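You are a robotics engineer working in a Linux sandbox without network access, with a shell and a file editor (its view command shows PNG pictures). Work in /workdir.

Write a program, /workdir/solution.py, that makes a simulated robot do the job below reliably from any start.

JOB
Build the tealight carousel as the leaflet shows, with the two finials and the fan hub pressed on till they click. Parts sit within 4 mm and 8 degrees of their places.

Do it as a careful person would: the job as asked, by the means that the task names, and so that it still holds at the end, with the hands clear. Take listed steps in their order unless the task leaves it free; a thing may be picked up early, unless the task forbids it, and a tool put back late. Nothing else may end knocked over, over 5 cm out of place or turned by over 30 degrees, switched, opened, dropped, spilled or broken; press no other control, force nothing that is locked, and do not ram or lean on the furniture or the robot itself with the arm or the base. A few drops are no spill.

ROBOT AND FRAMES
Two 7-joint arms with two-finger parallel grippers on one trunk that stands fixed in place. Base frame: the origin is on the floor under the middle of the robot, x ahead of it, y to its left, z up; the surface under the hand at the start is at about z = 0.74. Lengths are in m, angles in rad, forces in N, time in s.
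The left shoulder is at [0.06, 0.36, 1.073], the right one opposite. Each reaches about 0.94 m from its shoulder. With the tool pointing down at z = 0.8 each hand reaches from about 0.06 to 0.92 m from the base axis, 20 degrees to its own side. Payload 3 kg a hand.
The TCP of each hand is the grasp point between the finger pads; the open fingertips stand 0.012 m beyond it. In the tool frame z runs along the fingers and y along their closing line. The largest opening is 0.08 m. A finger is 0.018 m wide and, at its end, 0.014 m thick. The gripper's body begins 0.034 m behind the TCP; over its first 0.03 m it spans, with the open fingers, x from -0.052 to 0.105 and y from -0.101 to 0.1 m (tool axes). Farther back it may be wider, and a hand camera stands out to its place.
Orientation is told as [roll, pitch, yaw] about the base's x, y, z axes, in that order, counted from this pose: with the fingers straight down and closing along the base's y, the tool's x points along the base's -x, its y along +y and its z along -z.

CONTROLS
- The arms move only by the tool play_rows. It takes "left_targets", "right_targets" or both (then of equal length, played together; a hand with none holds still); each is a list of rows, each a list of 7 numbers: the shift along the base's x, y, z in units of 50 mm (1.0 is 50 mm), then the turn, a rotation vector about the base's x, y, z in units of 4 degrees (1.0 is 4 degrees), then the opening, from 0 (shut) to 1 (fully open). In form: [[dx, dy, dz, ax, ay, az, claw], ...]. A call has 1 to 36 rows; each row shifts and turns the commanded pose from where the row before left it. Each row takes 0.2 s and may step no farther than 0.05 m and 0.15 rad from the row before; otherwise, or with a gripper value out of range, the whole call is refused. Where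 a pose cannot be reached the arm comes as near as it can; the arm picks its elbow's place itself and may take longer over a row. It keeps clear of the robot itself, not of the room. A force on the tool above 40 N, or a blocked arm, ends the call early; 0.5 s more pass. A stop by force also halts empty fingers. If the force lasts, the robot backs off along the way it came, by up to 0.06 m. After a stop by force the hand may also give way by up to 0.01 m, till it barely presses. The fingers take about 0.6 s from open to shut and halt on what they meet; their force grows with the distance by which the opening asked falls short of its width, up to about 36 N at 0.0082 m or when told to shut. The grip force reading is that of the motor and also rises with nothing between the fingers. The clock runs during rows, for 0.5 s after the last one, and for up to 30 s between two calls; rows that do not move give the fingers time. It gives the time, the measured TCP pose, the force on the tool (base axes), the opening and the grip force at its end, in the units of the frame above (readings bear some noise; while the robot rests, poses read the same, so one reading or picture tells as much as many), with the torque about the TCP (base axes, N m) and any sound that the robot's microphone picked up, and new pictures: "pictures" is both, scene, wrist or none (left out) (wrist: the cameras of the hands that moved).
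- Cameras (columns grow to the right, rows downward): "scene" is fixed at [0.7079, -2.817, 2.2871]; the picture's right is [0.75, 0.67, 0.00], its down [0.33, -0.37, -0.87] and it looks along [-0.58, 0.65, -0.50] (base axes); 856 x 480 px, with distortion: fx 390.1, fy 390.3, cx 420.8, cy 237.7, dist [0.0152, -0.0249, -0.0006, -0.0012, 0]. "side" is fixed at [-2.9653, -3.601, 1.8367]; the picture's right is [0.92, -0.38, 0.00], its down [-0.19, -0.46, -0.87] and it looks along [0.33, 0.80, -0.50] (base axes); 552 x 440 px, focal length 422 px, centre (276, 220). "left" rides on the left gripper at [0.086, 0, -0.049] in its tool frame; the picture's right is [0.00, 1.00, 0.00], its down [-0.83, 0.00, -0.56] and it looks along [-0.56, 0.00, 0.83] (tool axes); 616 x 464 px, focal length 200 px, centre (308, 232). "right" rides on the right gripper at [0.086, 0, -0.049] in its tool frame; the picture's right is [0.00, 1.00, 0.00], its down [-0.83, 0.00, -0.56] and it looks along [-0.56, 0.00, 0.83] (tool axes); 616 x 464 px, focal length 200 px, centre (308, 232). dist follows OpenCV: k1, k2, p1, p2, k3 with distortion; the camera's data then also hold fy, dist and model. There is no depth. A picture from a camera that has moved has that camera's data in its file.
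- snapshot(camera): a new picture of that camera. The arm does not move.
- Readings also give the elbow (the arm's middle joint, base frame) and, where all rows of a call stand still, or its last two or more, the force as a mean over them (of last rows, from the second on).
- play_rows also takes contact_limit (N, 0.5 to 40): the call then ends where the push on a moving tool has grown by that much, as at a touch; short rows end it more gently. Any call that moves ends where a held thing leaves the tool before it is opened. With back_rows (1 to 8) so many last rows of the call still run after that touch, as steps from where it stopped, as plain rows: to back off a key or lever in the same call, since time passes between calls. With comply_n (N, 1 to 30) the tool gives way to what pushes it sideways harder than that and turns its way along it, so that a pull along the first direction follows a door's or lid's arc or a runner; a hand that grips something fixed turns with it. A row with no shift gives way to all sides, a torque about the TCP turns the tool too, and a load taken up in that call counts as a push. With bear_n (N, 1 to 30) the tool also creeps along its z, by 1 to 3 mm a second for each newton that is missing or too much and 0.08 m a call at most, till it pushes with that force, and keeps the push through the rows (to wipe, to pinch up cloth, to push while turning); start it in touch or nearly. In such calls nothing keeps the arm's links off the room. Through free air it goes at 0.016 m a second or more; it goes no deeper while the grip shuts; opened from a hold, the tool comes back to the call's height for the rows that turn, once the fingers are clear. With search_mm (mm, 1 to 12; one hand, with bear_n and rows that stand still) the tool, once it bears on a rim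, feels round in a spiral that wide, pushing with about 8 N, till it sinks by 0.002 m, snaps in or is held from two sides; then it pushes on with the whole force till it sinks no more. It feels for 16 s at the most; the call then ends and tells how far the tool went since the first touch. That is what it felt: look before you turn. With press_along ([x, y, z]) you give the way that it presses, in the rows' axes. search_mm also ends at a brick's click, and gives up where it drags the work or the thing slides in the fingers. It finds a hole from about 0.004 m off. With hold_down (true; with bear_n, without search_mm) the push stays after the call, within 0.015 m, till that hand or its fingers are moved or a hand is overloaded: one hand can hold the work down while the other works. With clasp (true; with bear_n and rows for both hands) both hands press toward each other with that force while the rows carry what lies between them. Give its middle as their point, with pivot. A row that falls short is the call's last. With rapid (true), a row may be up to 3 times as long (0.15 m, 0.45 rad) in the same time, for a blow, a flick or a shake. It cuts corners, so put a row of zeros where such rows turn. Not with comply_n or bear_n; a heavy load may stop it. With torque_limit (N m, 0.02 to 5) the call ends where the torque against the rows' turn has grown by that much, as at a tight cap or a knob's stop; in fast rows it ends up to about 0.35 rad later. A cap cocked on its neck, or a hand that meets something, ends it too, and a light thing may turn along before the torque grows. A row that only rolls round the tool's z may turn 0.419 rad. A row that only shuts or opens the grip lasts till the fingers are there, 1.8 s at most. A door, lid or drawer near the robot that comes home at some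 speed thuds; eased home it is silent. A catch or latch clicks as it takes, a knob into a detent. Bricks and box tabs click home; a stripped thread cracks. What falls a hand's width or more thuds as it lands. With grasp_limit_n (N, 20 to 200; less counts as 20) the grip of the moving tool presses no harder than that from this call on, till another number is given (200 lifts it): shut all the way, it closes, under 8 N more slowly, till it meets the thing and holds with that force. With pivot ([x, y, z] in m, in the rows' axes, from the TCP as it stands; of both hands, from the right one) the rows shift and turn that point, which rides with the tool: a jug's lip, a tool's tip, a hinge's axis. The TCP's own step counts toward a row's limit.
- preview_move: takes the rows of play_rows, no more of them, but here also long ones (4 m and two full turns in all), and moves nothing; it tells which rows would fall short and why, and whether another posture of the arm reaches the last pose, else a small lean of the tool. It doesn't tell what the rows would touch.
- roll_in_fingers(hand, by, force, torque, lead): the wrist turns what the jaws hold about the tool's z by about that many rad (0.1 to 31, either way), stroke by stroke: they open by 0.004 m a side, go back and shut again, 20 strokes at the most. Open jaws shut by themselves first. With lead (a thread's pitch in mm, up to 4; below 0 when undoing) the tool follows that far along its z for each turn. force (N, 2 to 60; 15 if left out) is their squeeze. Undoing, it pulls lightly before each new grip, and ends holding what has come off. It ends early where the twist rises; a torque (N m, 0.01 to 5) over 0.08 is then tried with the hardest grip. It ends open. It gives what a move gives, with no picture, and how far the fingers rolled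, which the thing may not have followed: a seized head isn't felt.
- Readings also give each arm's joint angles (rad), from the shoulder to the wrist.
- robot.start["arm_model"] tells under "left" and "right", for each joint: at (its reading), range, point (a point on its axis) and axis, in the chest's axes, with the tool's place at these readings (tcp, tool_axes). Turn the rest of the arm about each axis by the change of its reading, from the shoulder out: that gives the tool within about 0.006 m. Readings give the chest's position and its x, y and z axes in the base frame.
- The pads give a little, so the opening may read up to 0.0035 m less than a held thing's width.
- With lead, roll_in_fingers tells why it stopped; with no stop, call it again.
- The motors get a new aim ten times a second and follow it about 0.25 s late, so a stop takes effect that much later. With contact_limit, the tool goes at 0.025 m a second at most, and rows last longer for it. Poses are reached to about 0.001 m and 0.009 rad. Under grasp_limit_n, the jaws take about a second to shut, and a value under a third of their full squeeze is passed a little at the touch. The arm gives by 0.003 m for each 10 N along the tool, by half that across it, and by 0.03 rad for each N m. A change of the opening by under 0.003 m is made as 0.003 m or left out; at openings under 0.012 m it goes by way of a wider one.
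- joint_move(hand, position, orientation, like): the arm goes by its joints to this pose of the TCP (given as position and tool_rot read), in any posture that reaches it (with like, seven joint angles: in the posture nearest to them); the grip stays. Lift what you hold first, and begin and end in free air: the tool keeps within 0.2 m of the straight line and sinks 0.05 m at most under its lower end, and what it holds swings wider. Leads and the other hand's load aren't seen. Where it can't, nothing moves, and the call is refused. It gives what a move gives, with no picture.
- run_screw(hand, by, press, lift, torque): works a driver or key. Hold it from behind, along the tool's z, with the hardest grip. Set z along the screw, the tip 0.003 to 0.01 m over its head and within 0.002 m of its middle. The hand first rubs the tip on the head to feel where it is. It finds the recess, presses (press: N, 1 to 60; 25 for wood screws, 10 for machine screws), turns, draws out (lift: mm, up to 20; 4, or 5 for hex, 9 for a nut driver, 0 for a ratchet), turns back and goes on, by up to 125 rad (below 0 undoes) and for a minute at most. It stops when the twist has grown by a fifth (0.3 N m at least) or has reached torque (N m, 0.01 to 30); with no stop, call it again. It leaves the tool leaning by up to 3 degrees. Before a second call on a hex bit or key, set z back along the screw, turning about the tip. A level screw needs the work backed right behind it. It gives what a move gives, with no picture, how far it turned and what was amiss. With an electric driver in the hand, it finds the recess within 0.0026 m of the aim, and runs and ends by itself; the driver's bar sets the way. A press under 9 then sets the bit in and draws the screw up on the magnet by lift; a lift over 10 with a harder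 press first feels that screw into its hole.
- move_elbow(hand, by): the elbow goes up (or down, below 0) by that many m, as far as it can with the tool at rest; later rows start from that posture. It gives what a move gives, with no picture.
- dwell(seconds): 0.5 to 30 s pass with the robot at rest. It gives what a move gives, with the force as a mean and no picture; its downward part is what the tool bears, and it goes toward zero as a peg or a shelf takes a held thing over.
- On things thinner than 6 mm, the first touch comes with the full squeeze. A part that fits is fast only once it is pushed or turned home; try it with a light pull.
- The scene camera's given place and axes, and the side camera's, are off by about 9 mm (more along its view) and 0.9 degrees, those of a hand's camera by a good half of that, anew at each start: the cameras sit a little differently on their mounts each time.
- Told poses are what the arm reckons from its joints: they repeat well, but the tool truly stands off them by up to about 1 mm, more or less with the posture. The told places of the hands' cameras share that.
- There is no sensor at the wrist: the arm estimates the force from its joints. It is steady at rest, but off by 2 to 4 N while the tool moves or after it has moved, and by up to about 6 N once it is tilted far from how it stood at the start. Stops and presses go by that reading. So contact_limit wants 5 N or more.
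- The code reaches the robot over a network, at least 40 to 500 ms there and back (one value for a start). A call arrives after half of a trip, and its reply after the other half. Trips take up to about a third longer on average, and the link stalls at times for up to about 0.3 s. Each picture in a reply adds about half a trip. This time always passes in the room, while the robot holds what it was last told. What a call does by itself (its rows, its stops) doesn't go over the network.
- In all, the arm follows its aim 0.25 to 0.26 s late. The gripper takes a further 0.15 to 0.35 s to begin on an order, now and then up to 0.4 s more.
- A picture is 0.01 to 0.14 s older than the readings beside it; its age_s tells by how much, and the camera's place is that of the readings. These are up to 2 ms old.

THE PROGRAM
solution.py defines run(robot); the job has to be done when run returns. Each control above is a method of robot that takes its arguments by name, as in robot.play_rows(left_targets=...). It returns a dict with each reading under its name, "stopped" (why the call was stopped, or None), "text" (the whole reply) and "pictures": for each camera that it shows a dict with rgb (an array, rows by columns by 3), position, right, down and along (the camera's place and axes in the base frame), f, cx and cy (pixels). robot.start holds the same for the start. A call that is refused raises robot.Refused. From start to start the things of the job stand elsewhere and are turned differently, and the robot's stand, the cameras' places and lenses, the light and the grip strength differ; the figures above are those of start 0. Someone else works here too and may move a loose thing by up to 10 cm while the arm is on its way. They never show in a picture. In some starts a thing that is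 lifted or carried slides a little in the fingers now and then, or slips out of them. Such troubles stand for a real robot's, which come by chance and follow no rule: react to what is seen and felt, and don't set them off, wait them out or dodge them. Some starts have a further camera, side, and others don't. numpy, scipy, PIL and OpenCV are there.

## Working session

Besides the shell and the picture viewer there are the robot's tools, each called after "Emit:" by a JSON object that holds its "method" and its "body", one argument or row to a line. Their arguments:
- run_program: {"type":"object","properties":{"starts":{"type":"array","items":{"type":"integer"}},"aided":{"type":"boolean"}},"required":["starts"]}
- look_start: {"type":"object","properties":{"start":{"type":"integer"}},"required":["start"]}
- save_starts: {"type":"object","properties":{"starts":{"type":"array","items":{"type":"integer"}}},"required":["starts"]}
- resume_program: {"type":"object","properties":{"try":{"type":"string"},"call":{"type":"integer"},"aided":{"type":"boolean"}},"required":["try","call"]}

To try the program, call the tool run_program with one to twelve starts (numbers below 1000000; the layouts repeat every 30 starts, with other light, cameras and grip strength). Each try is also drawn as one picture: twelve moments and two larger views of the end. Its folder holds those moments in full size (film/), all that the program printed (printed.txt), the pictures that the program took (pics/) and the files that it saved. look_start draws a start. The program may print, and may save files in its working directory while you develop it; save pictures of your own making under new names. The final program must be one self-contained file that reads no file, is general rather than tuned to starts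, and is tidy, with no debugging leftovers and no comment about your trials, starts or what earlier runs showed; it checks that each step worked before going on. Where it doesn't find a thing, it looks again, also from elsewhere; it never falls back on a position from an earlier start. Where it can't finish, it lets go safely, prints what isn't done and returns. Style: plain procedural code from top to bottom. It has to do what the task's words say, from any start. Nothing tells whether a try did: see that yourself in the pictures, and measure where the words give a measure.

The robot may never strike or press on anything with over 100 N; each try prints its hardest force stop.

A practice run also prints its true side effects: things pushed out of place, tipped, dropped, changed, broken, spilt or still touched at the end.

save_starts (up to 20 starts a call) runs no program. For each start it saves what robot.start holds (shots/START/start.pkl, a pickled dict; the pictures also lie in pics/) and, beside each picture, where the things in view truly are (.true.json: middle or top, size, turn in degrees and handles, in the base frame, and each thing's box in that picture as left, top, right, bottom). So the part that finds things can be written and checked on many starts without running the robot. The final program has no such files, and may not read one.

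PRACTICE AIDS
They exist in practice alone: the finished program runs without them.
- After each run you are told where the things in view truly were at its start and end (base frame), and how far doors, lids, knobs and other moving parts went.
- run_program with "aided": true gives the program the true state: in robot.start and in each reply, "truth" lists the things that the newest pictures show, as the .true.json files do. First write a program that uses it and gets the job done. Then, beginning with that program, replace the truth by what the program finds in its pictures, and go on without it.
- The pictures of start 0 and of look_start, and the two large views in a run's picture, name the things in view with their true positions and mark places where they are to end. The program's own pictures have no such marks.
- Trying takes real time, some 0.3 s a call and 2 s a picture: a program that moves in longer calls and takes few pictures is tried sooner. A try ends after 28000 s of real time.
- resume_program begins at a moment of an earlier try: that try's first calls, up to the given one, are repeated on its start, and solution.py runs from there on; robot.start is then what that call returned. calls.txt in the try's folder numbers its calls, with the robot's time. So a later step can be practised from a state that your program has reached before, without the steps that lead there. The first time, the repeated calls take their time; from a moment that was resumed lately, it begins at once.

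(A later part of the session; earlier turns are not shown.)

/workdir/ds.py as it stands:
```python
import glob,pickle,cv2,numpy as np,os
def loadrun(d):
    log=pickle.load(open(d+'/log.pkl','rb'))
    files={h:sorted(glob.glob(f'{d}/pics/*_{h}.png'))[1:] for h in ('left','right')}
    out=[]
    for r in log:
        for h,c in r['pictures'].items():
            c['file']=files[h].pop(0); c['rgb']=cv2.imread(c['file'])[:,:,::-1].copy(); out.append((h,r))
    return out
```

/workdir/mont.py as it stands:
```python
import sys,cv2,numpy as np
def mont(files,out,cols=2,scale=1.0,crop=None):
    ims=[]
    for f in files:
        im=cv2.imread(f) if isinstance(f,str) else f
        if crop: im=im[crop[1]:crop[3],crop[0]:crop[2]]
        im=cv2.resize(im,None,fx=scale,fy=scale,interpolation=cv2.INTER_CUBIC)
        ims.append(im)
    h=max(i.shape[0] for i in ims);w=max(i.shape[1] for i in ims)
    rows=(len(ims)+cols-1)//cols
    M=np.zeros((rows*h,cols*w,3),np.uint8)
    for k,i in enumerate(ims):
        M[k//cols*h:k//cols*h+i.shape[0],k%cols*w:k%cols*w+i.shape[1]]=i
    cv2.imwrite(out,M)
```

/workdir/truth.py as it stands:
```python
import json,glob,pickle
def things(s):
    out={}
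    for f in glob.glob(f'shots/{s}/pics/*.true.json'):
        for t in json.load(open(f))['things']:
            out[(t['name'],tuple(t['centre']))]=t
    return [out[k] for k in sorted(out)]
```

```bash
mkdir -p /workdir/src; cd /workdir; cat > src/a_geometry.py <<'E'
"""Builds the tealight carousel in the leaflet's order with the two hand cameras.

Poses are 4 x 4 matrices in the base frame, lengths are in metres and angles in
degrees. The shapes of the parts and of the hand are written in millimetres.
"""
import cv2
import numpy as np
from scipy.optimize import least_squares
from scipy.spatial.transform import Rotation

MM = 0.001
HANDS = ("left", "right")
UP = np.array([0.0, 0.0, 1.0])


# ---------------------------------------------------------------- geometry

def frame(position=(0, 0, 0), yaw=0.0, pitch=0.0, roll=0.0):
    pose = np.eye(4)
    pose[:3, :3] = Rotation.from_euler("xyz", [roll, pitch, yaw], degrees=True).as_matrix()
    pose[:3, 3] = position
    return pose


def apply(pose, points):
    return np.asarray(points, float) @ pose[:3, :3].T + pose[:3, 3]


def shifted(pose, by):
    return frame(by) @ pose


def nudged(pose, step):
    """The pose shifted by step[:3] and turned about its own origin by the rotation vector step[3:]."""
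    result = pose.copy()
    result[:3, :3] = Rotation.from_rotvec(step[3:], degrees=True).as_matrix() @ pose[:3, :3]
    result[:3, 3] += step[:3]
    return result


def step_between(start, end):
    turn = Rotation.from_matrix(end[:3, :3] @ start[:3, :3].T).as_rotvec(degrees=True)
    return np.r_[end[:3, 3] - start[:3, 3], turn]


def heading(vector):
    return np.degrees(np.arctan2(vector[1], vector[0]))


def toward(angle):
    return np.array([np.cos(np.radians(angle)), np.sin(np.radians(angle)), 0.0])


def wrapped(angle, period=360.0):
    return (angle + period / 2) % period - period / 2


def tilt(pose):
    return np.degrees(np.arccos(np.clip(pose[2, 2], -1, 1)))


def apart(a, b):
    """Horizontal distance between two poses."""
    return np.linalg.norm(a[:2, 3] - b[:2, 3])


def ring(radius, z, x=0.0, y=0.0):
    angle = np.linspace(0, 2 * np.pi, int(24 + radius), endpoint=False)
    return MM * np.c_[x + radius * np.cos(angle), y + radius * np.sin(angle), np.full(len(angle), z)]


def turned(*profile):
    """Corners of a convex turned piece, given as (radius, height) pairs."""
    return np.vstack([ring(radius, z) for radius, z in profile])


def block(xs, ys, zs):
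    return MM * np.array([[x, y, z] for x in xs for y in ys for z in zs], float)


E
cat > src/b_parts.py <<'E'
# ---------------------------------------------------------------- the parts

# Colours as (log red/green, log blue/green, tolerance) after white balance.
COLOURS = {
    "brown": (0.43, -0.43, 0.13), "pine": (0.16, -0.33, 0.11), "beech": (0.25, -0.44, 0.14),
    "red": (1.05, -0.08, 0.42), "green": (-0.62, -0.55, 0.27), "blue": (-0.35, 0.55, 0.35),
    "brass": (0.28, -0.90, 0.42), "wax": (0.05, -0.115, 0.06), "metal": (0.0, 0.0, 0.12),
    "paper": (0.035, -0.075, 0.08), "cloth": (-0.19, -0.16, 0.10),
}
PILLAR_SPOTS = [frame([x * MM, 0, 0]) for x in (-80, 80)]
TEALIGHT_SPOTS = [frame(75 * MM * toward(angle)) for angle in (50, 130, 230, 310)]
TREE_SPOTS = [frame(30 * MM * toward(angle), angle) for angle in (30, 150, 270)]
VANE_SPOTS = [frame(21.5 * MM * toward(angle), angle) for angle in range(0, 360, 60)]

# Each part: its convex pieces with their colours, and the outlines of its holes.
PARTS = {
    "base": dict(
        pieces=[("brown", turned((100, -20), (100, -1.5), (98.5, 0)))],
        holes=[ring(3.0, -1)] + [apply(spot, ring(5.0, -1)) for spot in PILLAR_SPOTS]),
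    "tealight": dict(
        pieces=[("metal", turned((19, -8), (19, 8)))],
        holes=[], face=ring(18.5, 8)),
    "turntable": dict(
        pieces=[("pine", turned((47, 4), (48, 5), (48, 13), (47, 14))),
                ("brass", turned((2.5, 14), (2.5, 131), (1.7, 132)))],
        holes=[apply(spot, ring(3.8, 13.3)) for spot in TREE_SPOTS]),
    "tree": dict(
        pieces=[("green", turned((11.7, 8), (11.7, 19), (9, 24))),
                ("green", turned((9.6, 22), (9.6, 28), (6, 35))),
                ("green", turned((6.5, 34), (0.3, 48)))],
        holes=[]),
    "pillar": dict(
        pieces=[("beech", turned((8.5, 0), (8.5, 8), (7, 14))),
                ("beech", turned((7.5, 14), (8.3, 45), (8.2, 65), (7, 83))),
                ("beech", turned((7, 83), (8.6, 87), (8.6, 96))),
                ("beech", turned((3.6, 96), (3.6, 114), (2.8, 115)))],
        holes=[]),
    "beam": dict(
        pieces=[("brown", block((-93, 93), (-12, 12), (0, 12)))],
        holes=[ring(3.5, 11)] + [apply(spot, ring(4.5, 11)) for spot in PILLAR_SPOTS]),
    "finial": dict(
        pieces=[("blue", turned((7, 0), (7, 11))),
                ("blue", turned((5.8, 11), (5.9, 16), (4.5, 20), (1, 23.5)))],
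        holes=[]),
    "hub": dict(
        pieces=[("red", turned((29, -16), (30, -15), (30, -1), (29, 0)))],
        holes=[apply(spot, block((-4.5, 4.5), (-3, 3), (-0.5,))) for spot in VANE_SPOTS]),
    "vane": dict(
        pieces=[("pine", block((-5, 30), (-4, 4), (0, 10)))],
        holes=[]),
}


E
cat > src/c_vision.py <<'E'
# ---------------------------------------------------------------- seeing

def project(view, points):
    local = (points - view["camera"][:3, 3]) @ view["camera"][:3, :3]
    return view["centre"] + view["f"] * local[..., :2] / np.maximum(local[..., 2:], 0.005)


def sample(image, pixels):
    """The image's values at pixel positions of any shape; 0 outside it."""
    flat = np.clip(pixels, -9, 9999).reshape(-1, 2).astype(np.float32)
    grid = np.pad(flat, ((0, 512 - len(flat) % 512), (0, 0))).reshape(-1, 512, 2)
    values = cv2.remap(image, grid, None, cv2.INTER_LINEAR)
    return values.reshape(-1, *image.shape[2:])[:len(flat)].reshape(pixels.shape[:-1] + image.shape[2:])


def hand_pieces(opening):
    """Fingers and palm as convex pieces in the tool frame."""
    finger = MM * np.array([[x, y, z] for x in (-10.5, 10.5)
                            for y, z in ((-0.5, 13), (15, 13), (27, -18), (27, -36), (-0.5, -36))])
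    finger[:, 1] += opening / 2
    return [finger, finger * [1, -1, 1], block((-23, 23), (-102, 102), (-33, -70))]


def aim_view(view, mount):
    """Corrects the view's camera by the measured mounting error and masks the hand out of it."""
    view["camera"] = view["told"].copy()
    view["camera"][:3, 3] = apply(view["tool"], CAMERA_PLACE + mount[:3])
    view["camera"][:3, :3] = view["told"][:3, :3] @ Rotation.from_rotvec(mount[3:], degrees=True).as_matrix()
    free = np.zeros(view["rgb"].shape[:2], np.float32)
    free[3:-3, 3:-3] = 1
    for piece in hand_pieces(view["opening"]):
        hull = cv2.convexHull(project(view, apply(view["tool"], piece)).astype(np.int32))
        cv2.fillConvexPoly(free, hull, 0)
    view["free"] = cv2.erode(free, np.ones((3, 3)))
    return view


def likeness(view, colour):
    """Per pixel, from 0 to 1, how well the picture matches a colour."""
    if colour not in view["maps"]:
        soft = cv2.GaussianBlur(view["rgb"], (0, 0), 1.0) / view["white"] + 0.04
        light = soft.mean(axis=2)
        if colour == "dark":
            distance = light / cv2.GaussianBlur(light, (0, 0), 7) / 0.7
        else:
            red, blue, tolerance = COLOURS[colour]
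            distance = np.hypot(np.log(soft[..., 0] / soft[..., 1]) - red,
                                np.log(soft[..., 2] / soft[..., 1]) - blue) / tolerance
        match = 1 / (1 + distance ** 4)
        if colour in ("wax", "paper"):
            match *= np.clip((light - 0.45) / 0.25, 0, 1)
        view["maps"][colour] = match.astype(np.float32)
    return view["maps"][colour]


def trace(view, pose, corners):
    """Points along a convex piece's outline in the picture: in the part's frame, as pixels, and their normals."""
    pixels = project(view, apply(pose, corners))
    order = cv2.convexHull(pixels.astype(np.float32), returnPoints=False)[:, 0]
    order = np.r_[order, order[0]]
    sides = np.diff(pixels[order], axis=0)
    lengths = np.linalg.norm(sides, axis=1) + 1e-9
    ends = np.cumsum(lengths)
    along = np.linspace(0, ends[-1], int(np.clip(ends[-1] / 2.5, 10, 160)), endpoint=False) + 1e-6
    side = np.minimum(np.searchsorted(ends, along), len(ends) - 1)
    share = (1 - (ends[side] - along) / lengths[side])[:, None]
    points = corners[order[side]] * (1 - share) + corners[order[side + 1]] * share
    normals = sides[side][:, ::-1] * [1, -1] / lengths[side, None]
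    return points, project(view, apply(pose, points)), normals


def covered(pixels, outline):
    """Which pixels lie within (or just at) a traced outline."""
    _, border, normals = outline
    return ((pixels[:, None] - border) * normals).sum(axis=2).max(axis=1) < 0.7


def outlines(view, part, pose):
    """The visible outlines of a part as (colour, points, pixels, normals)."""
    traces = [trace(view, pose, corners) for _, corners in part["pieces"]]
    result = []
    for (colour, _), own in zip(part["pieces"], traces):
        keep = np.ones(len(own[0]), bool)
        for other in traces:
            if other is not own:
                keep &= ~covered(own[1], other)
        result.append((colour, *(array[keep] for array in own)))
    flats = [("dark", hole, 0.45) for hole in part["holes"]]
    if "face" in part:
        flats.append(("wax", part["face"], 0.15))
    for colour, corners, least in flats:
        sight = view["camera"][:3, 3] - apply(pose, corners.mean(axis=0))
        if sight @ pose[:3, 2] > least * np.linalg.norm(sight):
            result.append((colour, *trace(view, pose, corners)))
    return result


def find_edges(view, part, pose, span):
    """Looks up to span pixels across the part's outline for its true edge.

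    Gives one row for each outline point in view: the point (3), its edge's pixel (2), the normal (2) and a weight.
    """
    rows = [np.zeros((0, 8))]
    offsets = np.arange(-span - 2.5, span + 2.6, 0.5)
    for colour, points, pixels, normals in outlines(view, part, pose):
        seen = sample(view["free"], pixels) > 0.99
        if not seen.any():
            continue
        points, pixels, normals = points[seen], pixels[seen], normals[seen]
        across = pixels[:, None] + normals[:, None] * offsets[:, None]
        along = normals[:, None, ::-1] * [0.8, -0.8]
        rgb = sum(sample(view["rgb"], across + side * along) for side in (-1, 0, 1)) / (3 * view["white"])
        match = sample(likeness(view, colour), across) * sample(view["free"], across)
        change = np.linalg.norm(rgb[:, 6:-2] - rgb[:, 2:-6], axis=2)
        strength = change * match[:, :-8] * (1.0 if colour == "metal" else 1.15 - match[:, 8:])
        peaks = (change[:, 1:-1] >= change[:, :-2]) & (change[:, 1:-1] >= change[:, 2:])
        strength = strength[:, 1:-1] * peaks * sample(view["free"], across[:, 9:-1])
        best = np.argmax(strength / (1 + (offsets[5:-5] / span) ** 2), axis=1)
        index = np.arange(len(best))
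        before, at, after = (change[index, best + k] for k in range(3))
        offset = offsets[best + 5] + 0.25 * np.clip((after - before) / (2 * at - before - after + 1e-9), -1, 1)
        weight = np.clip((strength[index, best] - 0.015) / 0.05, 0, 1)
        rows.append(np.c_[points, pixels + normals * offset[:, None], normals, weight])
    return np.vstack(rows)


def misfit(view, pose, edges):
    """How many pixels each outline point lies off its edge."""
    return ((project(view, apply(pose, edges[:, :3])) - edges[:, 3:5]) * edges[:, 5:7]).sum(axis=1)


def support(views, pose, edges):
    """The share of the outline in view that lies on an edge of the right colour."""
    good = np.concatenate([rows[:, 7] * (np.abs(misfit(view, pose, rows)) < 1.0) for view, rows in zip(views, edges)])
    return good.sum() / max(len(good), 20)


def robust(errors, scale):
    return np.sign(errors) * scale * np.sqrt(np.log1p((errors / scale) ** 2))


def fit(views, part, pose, play, spans=(6, 3, 2)):
    """Moves a part onto its edges in the views. play: how far it may be off (x, y, z in mm, then degrees).

    Gives the pose and its support.
    """
    play = np.array(play, float) * [MM, MM, MM, 1, 1, 1]
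    free = np.eye(6)[:, play > 0] * play[:, None]
    values = np.zeros(free.shape[1])
    for span in spans:
        edges = [find_edges(view, part, nudged(pose, free @ values), span) for view in views]

        def errors(trial):
            moved = nudged(pose, free @ trial)
            return np.concatenate([rows[:, 7] * robust(misfit(view, moved, rows), span / 4)
                                   for view, rows in zip(views, edges)] + [trial])

        values = least_squares(errors, values, max_nfev=8).x
    pose = nudged(pose, free @ values)
    return pose, support(views, pose, edges)


def colour_score(views, colour, points):
    """The mean match with a colour over points (... x n x 3) in all views that show them."""
    total = weight = 0
    for view in views:
        pixels = project(view, points)
        free = sample(view["free"], pixels)
        total = total + (free * sample(likeness(view, colour), pixels)).sum(axis=-1)
        weight = weight + free.sum(axis=-1)
    return total / np.maximum(weight, 0.6 * points.shape[-2])


def spin_onto_holes(views, part, pose, period):
    """The pose turned about its own axis till its holes lie on dark spots."""
    middles = np.array([hole.mean(axis=0) for hole in part["holes"]])
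    poses = [pose @ frame(yaw=yaw) for yaw in np.arange(-period / 2, period / 2, 1.0)]
    scores = colour_score(views, "dark", np.array([apply(each, middles) for each in poses]))
    return poses[np.argmax(np.convolve(np.r_[scores[-2:], scores, scores[:2]], np.ones(5), "valid"))]


def solve_mount(views, base):
    """Finds how the camera truly sits on the hand from several views of the base.

    Gives the mounting error, the base's pose and the support of the worst view.
    """
    scale = np.array([10 * MM] * 3 + [1.0] * 3 + [20 * MM, 20 * MM, 5 * MM, 10.0])
    values = np.zeros(10)

    def arrange(trial):
        trial = trial * scale
        for view in views:
            place_camera(view, trial[:6])
        return nudged(base, np.r_[trial[6:9], 0, 0, trial[9]])

    for span in (28, 10, 4, 3, 2, 2):
        pose = arrange(values)
        for view in views:
            aim_view(view, values[:6] * scale[:6])
        if span == 3:
            spun = spin_onto_holes(views, PARTS["base"], pose, 180)
            base[:3, :3], pose = spun[:3, :3], spun
        part = PARTS["base"] if span <= 3 else dict(PARTS["base"], holes=[])
        edges = [find_edges(view, part, pose, span) for view in views]

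        def errors(trial):
            moved = arrange(trial)
            return np.concatenate([rows[:, 7] * robust(misfit(view, moved, rows), span / 4)
                                   for view, rows in zip(views, edges)] + [trial])

        values = least_squares(errors, values, max_nfev=15).x
    pose = arrange(values)
    return values[:6] * scale[:6], pose, min(support([view], pose, [rows]) for view, rows in zip(views, edges))


E
python3 - <<'E'
import re
s=open('/workdir/src/c_vision.py').read()
s=s.replace('''def aim_view(view, mount):
    """Corrects the view's camera by the measured mounting error and masks the hand out of it."""
    view["camera"] = view["told"].copy()
    view["camera"][:3, 3] = apply(view["tool"], CAMERA_PLACE + mount[:3])
    view["camera"][:3, :3] = view["told"][:3, :3] @ Rotation.from_rotvec(mount[3:], degrees=True).as_matrix()
''','''def place_camera(view, mount):
    view["camera"] = np.eye(4)
    view["camera"][:3, :3] = view["axes"] @ Rotation.from_rotvec(mount[3:], degrees=True).as_matrix()
    view["camera"][:3, 3] = apply(view["tool"], CAMERA_PLACE + mount[:3])


def aim_view(view, mount):
    """Corrects the view's camera by its mounting error and masks the hand out of the picture."""
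    place_camera(view, mount)
''')
s=s.replace('''def project(view, points):''','''CAMERA_PLACE = np.array([0.086, 0.0, -0.049])
FINGERS_DOWN = np.diag([-1.0, 1.0, -1.0, 1.0])


def tool_of(reply, hand):
    roll, pitch, yaw = np.degrees(reply[hand + "_tool_rot"])
    return frame(reply[hand + "_position"], yaw, pitch, roll) @ FINGERS_DOWN


def make_view(reply, picture, hand, mount, white):
    axes = Rotation.from_matrix(np.c_[picture["right"], picture["down"], picture["along"]]).as_matrix()
    view = dict(hand=hand, tool=tool_of(reply, hand), opening=reply[hand + "_width"], axes=axes, f=picture["f"],
                centre=np.array([picture["cx"], picture["cy"]]) - 0.5, rgb=picture["rgb"].astype(np.float32),
                white=np.float32(white), maps={})
    return aim_view(view, mount)


def project(view, points):''',1)
open('/workdir/src/c_vision.py','w').write(s)
E
cat > dev.py <<'E'
import glob,sys,time,pickle
exec(''.join(open(f).read() for f in sorted(glob.glob('/workdir/src/[a-y]_*.py'))))
from ds import loadrun
from mont import mont
np.set_printoptions(precision=2,suppress=True,linewidth=170)
def draw(view,items,scale=3,pad=25,span=2,gain=None):
    "items: [(part,pose)] ; crop around them, rot180"
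    P=np.vstack([o[2] for part,pose in items for o in outlines(view,part,pose)])
    x0,y0=np.clip(P.min(0)-pad,0,[600,450]).astype(int);x1,y1=np.clip(P.max(0)+pad,[x0+8,y0+8],[616,464]).astype(int)
    im=np.clip(view['rgb'][y0:y1,x0:x1,::-1]*(gain or 170/view['white'].mean()),0,255).astype('u1')
    if scale>20: scale=scale/max(im.shape[:2])
    im=cv2.resize(im,None,fx=scale,fy=scale,interpolation=cv2.INTER_CUBIC)
    for part,pose in items:
        for o in outlines(view,part,pose):
            for u in o[2]:
                q=((u-[x0,y0]+.5)*scale-.5); cv2.circle(im,(int(q[0]*8),int(q[1]*8)),6,(0,255,255) if sample(view['free'],u[None])[0]>.99 else (255,0,255),-1,cv2.LINE_AA,3)
    return im[::-1,::-1].copy()
def whiteof(views,base):
    pts=apply(base,np.array([0.12*toward(a)-0.02*UP for a in range(0,360,5)]))
    c=np.vstack([sample(v['rgb'],project(v,pts))[sample(v['free'],project(v,pts))>.99] for v in views])
    c=c[np.ptp(np.log(c+5),axis=1)<0.25]
    return np.median(c[c.sum(1)>=np.median(c.sum(1))],0)
E
cat > t1.py <<'E'
from dev import *
import truth
for s in (1,5,16,22,11,10):
    L=loadrun(f'runs/007_start{s}')
    b=[t for t in truth.things(s) if 'base' in t['name']][0]
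    out={}
    for h in ('right','left'):
        V=[make_view(r,r['pictures'][h],h,np.zeros(6),[150,150,145]) for hh,r in L if hh==h]
        base=frame(np.array(b['centre'])+[0.004,-0.003,0.01],20)
        w=whiteof(V[:6],base)
        for v in V: v['white']=w
        t=time.time();m,p,sup=solve_mount(V[:6],base)
        print(s,h,w,'mount',m[:3]*1000,m[3:],'base',p[:3,3]*1000,heading(p[:3,0]).round(1),b['centre'],b['yaw'],round(sup,2),round(time.time()-t,1))
        for v in V: aim_view(v,m)
        d=np.array([step_between(p,fit([v],PARTS['base'],p,[3,3,0,0,0,3])[0]) for v in V[:6]])
        print('    dx',d[:,0]*1000,'dy',d[:,1]*1000,'yaw',d[:,5])
        out[h]=(m,w,p)
    pickle.dump(out,open(f'runs/007_start{s}/cal.pkl','wb'))
mont([draw(v,[(PARTS['base'],p)],520) for v in V[:6]],'v/a.png',3)
E
python3 t1.py
```

```text
1 right [141.43 139.   132.06] mount [-5.53 -1.82  0.91] [ 0.37  0.42 -0.14] base [694.24 152.02 758.49] -89.4 [0.694, 0.152, 0.75] -89.0 0.82 0.4
    dx [-0.1  -0.11  0.12  0.01  0.08  0.34] dy [-0.23 -0.07  0.04 -0.07  0.21  0.44] yaw [ 0.02 -0.06 -0.03 -0.13  0.08  0.08]
1 left [135.34 135.39 129.88] mount [ 2.51  0.2  -0.7 ] [ 0.31  0.93 -0.06] base [693.92 152.2  759.45] 90.8 [0.694, 0.152, 0.75] -89.0 0.95 0.4
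    dx [ 0.15  0.01 -0.03 -0.09  0.12  0.06] dy [ 0.02  0.08 -0.09  0.02 -0.04  0.07] yaw [ 0.09  0.23  0.04 -0.17 -0.06 -0.06]
5 right [133.49 131.36 124.12] mount [-6.35  4.05  2.47] [-0.    0.64 -0.07] base [526.76 150.22 759.98] 94.7 [0.527, 0.151, 0.75] -85.0 0.92 0.4
    dx [-0.01 -0.03  0.05 -0.12  0.22  0.  ] dy [ 0.05  0.04 -0.04 -0.08  0.08  0.06] yaw [-0.06  0.19 -0.07 -0.12 -0.07  0.04]
5 left [163.67 162.68 156.29] mount [-2.11 -8.98  3.18] [-0.19  0.23  0.11] base [526.6  150.31 759.72] 94.8 [0.527, 0.151, 0.75] -85.0 0.96 0.4
    dx [-0.03 -0.15  0.03 -0.08  0.09  0.1 ] dy [ 0.02  0.08  0.02 -0.08  0.24 -0.22] yaw [ 0.05  0.12  0.01 -0.14  0.02  0.07]
16 right [143.2  138.5  126.88] mount [-1.89 -1.01 -4.81] [-0.77  0.08 -0.09] base [580.41  10.02 759.46] 91.6 [0.581, 0.009, 0.75] -89.0 0.85 0.3
    dx [-0.04  0.01  0.09  0.05 -0.61  0.04] dy [-0.02 -0.05 -0.01 -0.    0.53 -0.23] yaw [-0.03  0.35 -0.11 -0.02  0.07 -0.1 ]
16 left [142.03 142.51 134.84] mount [-2.09 -5.78  4.08] [ 0.14  0.09 -0.24] base [580.3    8.7  759.58] 91.2 [0.581, 0.009, 0.75] -89.0 0.92 0.4
    dx [ 0.1  -0.01 -0.03 -0.15  0.22  0.2 ] dy [ 0.03  0.14 -0.04  0.06 -0.17 -0.07] yaw [ 0.09  0.17  0.02 -0.23  0.08  0.16]
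22 right [140.16 133.71 126.56] mount [-1.37 -7.29  5.94] [-0.02  0.37  0.3 ] base [595.03 170.78 759.76] 91.8 [0.595, 0.171, 0.75] -88.0 0.96 0.4
    dx [ 0.25 -0.05  0.06 -0.15  0.12 -0.  ] dy [-0.02  0.06 -0.06 -0.12  0.07  0.16] yaw [-0.01  0.21 -0.12 -0.17 -0.02  0.02]
22 left [119.52 118.16 114.06] mount [ 1.26  0.92 -1.39] [ 0.14 -0.62  0.03] base [595.52 170.28 759.77] 92.0 [0.595, 0.171, 0.75] -88.0 0.96 0.4
    dx [ 0.12  0.04 -0.11 -0.08  0.19  0.24] dy [ 0.09  0.08 -0.13  0.04 -0.3   0.38] yaw [ 0.04  0.11 -0.   -0.09  0.05  0.03]
11 right [141.22 145.13 143.16] mount [ 3.29 -2.69  4.88] [-0.03  0.42 -0.22] base [664.88  86.27 758.61] 89.5 [0.665, 0.087, 0.75] -90.0 0.82 0.4
    dx [ 0.02 -0.01 -0.02 -0.19  0.55  0.02] dy [ 0.08  0.13 -0.11 -0.03 -0.36  0.24] yaw [ 0.01  0.04 -0.01 -0.01 -0.16  0.04]
11 left [142.95 145.54 141.03] mount [ 7.78  4.18 -9.59] [-0.58 -0.   -0.53] base [665.41  86.37 759.15] 89.8 [0.665, 0.087, 0.75] -90.0 0.96 0.4
    dx [ 0.15  0.1  -0.07 -0.14  0.12  0.13] dy [ 0.13  0.1  -0.07  0.12 -0.42  0.01] yaw [-0.11  0.32 -0.17 -0.15  0.15  0.12]
10 right [117.84 118.44 110.11] mount [-5.62  0.56  7.19] [ 0.25  0.02 -0.19] base [428.15 109.07 759.46] 99.0 [0.428, 0.109, 0.75] -81.0 0.91 0.3
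    dx [-0.13 -0.02  0.04 -0.04 -0.02  0.2 ] dy [ 0.    0.02  0.   -0.04  0.06 -0.07] yaw [-0.    0.33 -0.18 -0.04  0.05 -0.07]
10 left [149.77 149.09 142.31] mount [ 7.08 -1.92 -5.4 ] [-0.28  0.36 -0.14] base [428.76 108.91 759.87] 99.2 [0.428, 0.109, 0.75] -81.0 0.97 0.3
    dx [ 0.09  0.02 -0.11  0.01  0.09  0.18] dy [ 0.08  0.01 -0.09  0.01 -0.15  0.28] yaw [ 0.11  0.04 -0.03 -0.22  0.11  0.02]
```

```bash
cd /workdir; ls; ls src; cat src/a_geometry.py src/b_parts.py
```

```text
ba.py
cal0_left_cam.pkl
cal0_left_mix.pkl
cal0_left_tool.pkl
cal0_right_cam.pkl
cal0_right_mix.pkl
cal0_right_tool.pkl
cs.py
dev.py
ds.py
geo.py
lib0.py
m1.py
mont.py
pics
runs
shots
solution.py
src
start0
t1.py
truth.py
v
vw.py
a_geometry.py
b_parts.py
c_vision.py
"""Builds the tealight carousel in the leaflet's order with the two hand cameras.

Poses are 4 x 4 matrices in the base frame, lengths are in metres and angles in
degrees. The shapes of the parts and of the hand are written in millimetres.
"""
import cv2
import numpy as np
from scipy.optimize import least_squares
from scipy.spatial.transform import Rotation

MM = 0.001
HANDS = ("left", "right")
UP = np.array([0.0, 0.0, 1.0])


# ---------------------------------------------------------------- geometry

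def frame(position=(0, 0, 0), yaw=0.0, pitch=0.0, roll=0.0):
    pose = np.eye(4)
    pose[:3, :3] = Rotation.from_euler("xyz", [roll, pitch, yaw], degrees=True).as_matrix()
    pose[:3, 3] = position
    return pose


def apply(pose, points):
    return np.asarray(points, float) @ pose[:3, :3].T + pose[:3, 3]


def shifted(pose, by):
    return frame(by) @ pose


def nudged(pose, step):
    """The pose shifted by step[:3] and turned about its own origin by the rotation vector step[3:]."""
    result = pose.copy()
    result[:3, :3] = Rotation.from_rotvec(step[3:], degrees=True).as_matrix() @ pose[:3, :3]
    result[:3, 3] += step[:3]
    return result


def step_between(start, end):
    turn = Rotation.from_matrix(end[:3, :3] @ start[:3, :3].T).as_rotvec(degrees=True)
    return np.r_[end[:3, 3] - start[:3, 3], turn]


def heading(vector):
    return np.degrees(np.arctan2(vector[1], vector[0]))


def toward(angle):
    return np.array([np.cos(np.radians(angle)), np.sin(np.radians(angle)), 0.0])


def wrapped(angle, period=360.0):
    return (angle + period / 2) % period - period / 2


def tilt(pose):
    return np.degrees(np.arccos(np.clip(pose[2, 2], -1, 1)))


def apart(a, b):
    """Horizontal distance between two poses."""
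    return np.linalg.norm(a[:2, 3] - b[:2, 3])


def ring(radius, z, x=0.0, y=0.0):
    angle = np.linspace(0, 2 * np.pi, int(24 + radius), endpoint=False)
    return MM * np.c_[x + radius * np.cos(angle), y + radius * np.sin(angle), np.full(len(angle), z)]


def turned(*profile):
    """Corners of a convex turned piece, given as (radius, height) pairs."""
    return np.vstack([ring(radius, z) for radius, z in profile])


def block(xs, ys, zs):
    return MM * np.array([[x, y, z] for x in xs for y in ys for z in zs], float)


# ---------------------------------------------------------------- the parts

# Colours as (log red/green, log blue/green, tolerance) after white balance.
COLOURS = {
    "brown": (0.43, -0.43, 0.13), "pine": (0.16, -0.33, 0.11), "beech": (0.25, -0.44, 0.14),
    "red": (1.05, -0.08, 0.42), "green": (-0.62, -0.55, 0.27), "blue": (-0.35, 0.55, 0.35),
    "brass": (0.28, -0.90, 0.42), "wax": (0.05, -0.115, 0.06), "metal": (0.0, 0.0, 0.12),
    "paper": (0.035, -0.075, 0.08), "cloth": (-0.19, -0.16, 0.10),
}
PILLAR_SPOTS = [frame([x * MM, 0, 0]) for x in (-80, 80)]
TEALIGHT_SPOTS = [frame(75 * MM * toward(angle)) for angle in (50, 130, 230, 310)]
TREE_SPOTS = [frame(30 * MM * toward(angle), angle) for angle in (30, 150, 270)]
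VANE_SPOTS = [frame(21.5 * MM * toward(angle), angle) for angle in range(0, 360, 60)]

# Each part: its convex pieces with their colours, and the outlines of its holes.
PARTS = {
    "base": dict(
        pieces=[("brown", turned((100, -20), (100, -1.5), (98.5, 0)))],
        holes=[ring(3.0, -1)] + [apply(spot, ring(5.0, -1)) for spot in PILLAR_SPOTS]),
    "tealight": dict(
        pieces=[("metal", turned((19, -8), (19, 8)))],
        holes=[], face=ring(18.5, 8)),
    "turntable": dict(
        pieces=[("pine", turned((47, 4), (48, 5), (48, 13), (47, 14))),
                ("brass", turned((2.5, 14), (2.5, 131), (1.7, 132)))],
        holes=[apply(spot, ring(3.8, 13.3)) for spot in TREE_SPOTS]),
    "tree": dict(
        pieces=[("green", turned((11.7, 8), (11.7, 19), (9, 24))),
                ("green", turned((9.6, 22), (9.6, 28), (6, 35))),
                ("green", turned((6.5, 34), (0.3, 48)))],
        holes=[]),
    "pillar": dict(
        pieces=[("beech", turned((8.5, 0), (8.5, 8), (7, 14))),
                ("beech", turned((7.5, 14), (8.3, 45), (8.2, 65), (7, 83))),
                ("beech", turned((7, 83), (8.6, 87), (8.6, 96))),
                ("beech", turned((3.6, 96), (3.6, 114), (2.8, 115)))],
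        holes=[]),
    "beam": dict(
        pieces=[("brown", block((-93, 93), (-12, 12), (0, 12)))],
        holes=[ring(3.5, 11)] + [apply(spot, ring(4.5, 11)) for spot in PILLAR_SPOTS]),
    "finial": dict(
        pieces=[("blue", turned((7, 0), (7, 11))),
                ("blue", turned((5.8, 11), (5.9, 16), (4.5, 20), (1, 23.5)))],
        holes=[]),
    "hub": dict(
        pieces=[("red", turned((29, -16), (30, -15), (30, -1), (29, 0)))],
        holes=[apply(spot, block((-4.5, 4.5), (-3, 3), (-0.5,))) for spot in VANE_SPOTS]),
    "vane": dict(
        pieces=[("pine", block((-5, 30), (-4, 4), (0, 10)))],
        holes=[]),
}
```

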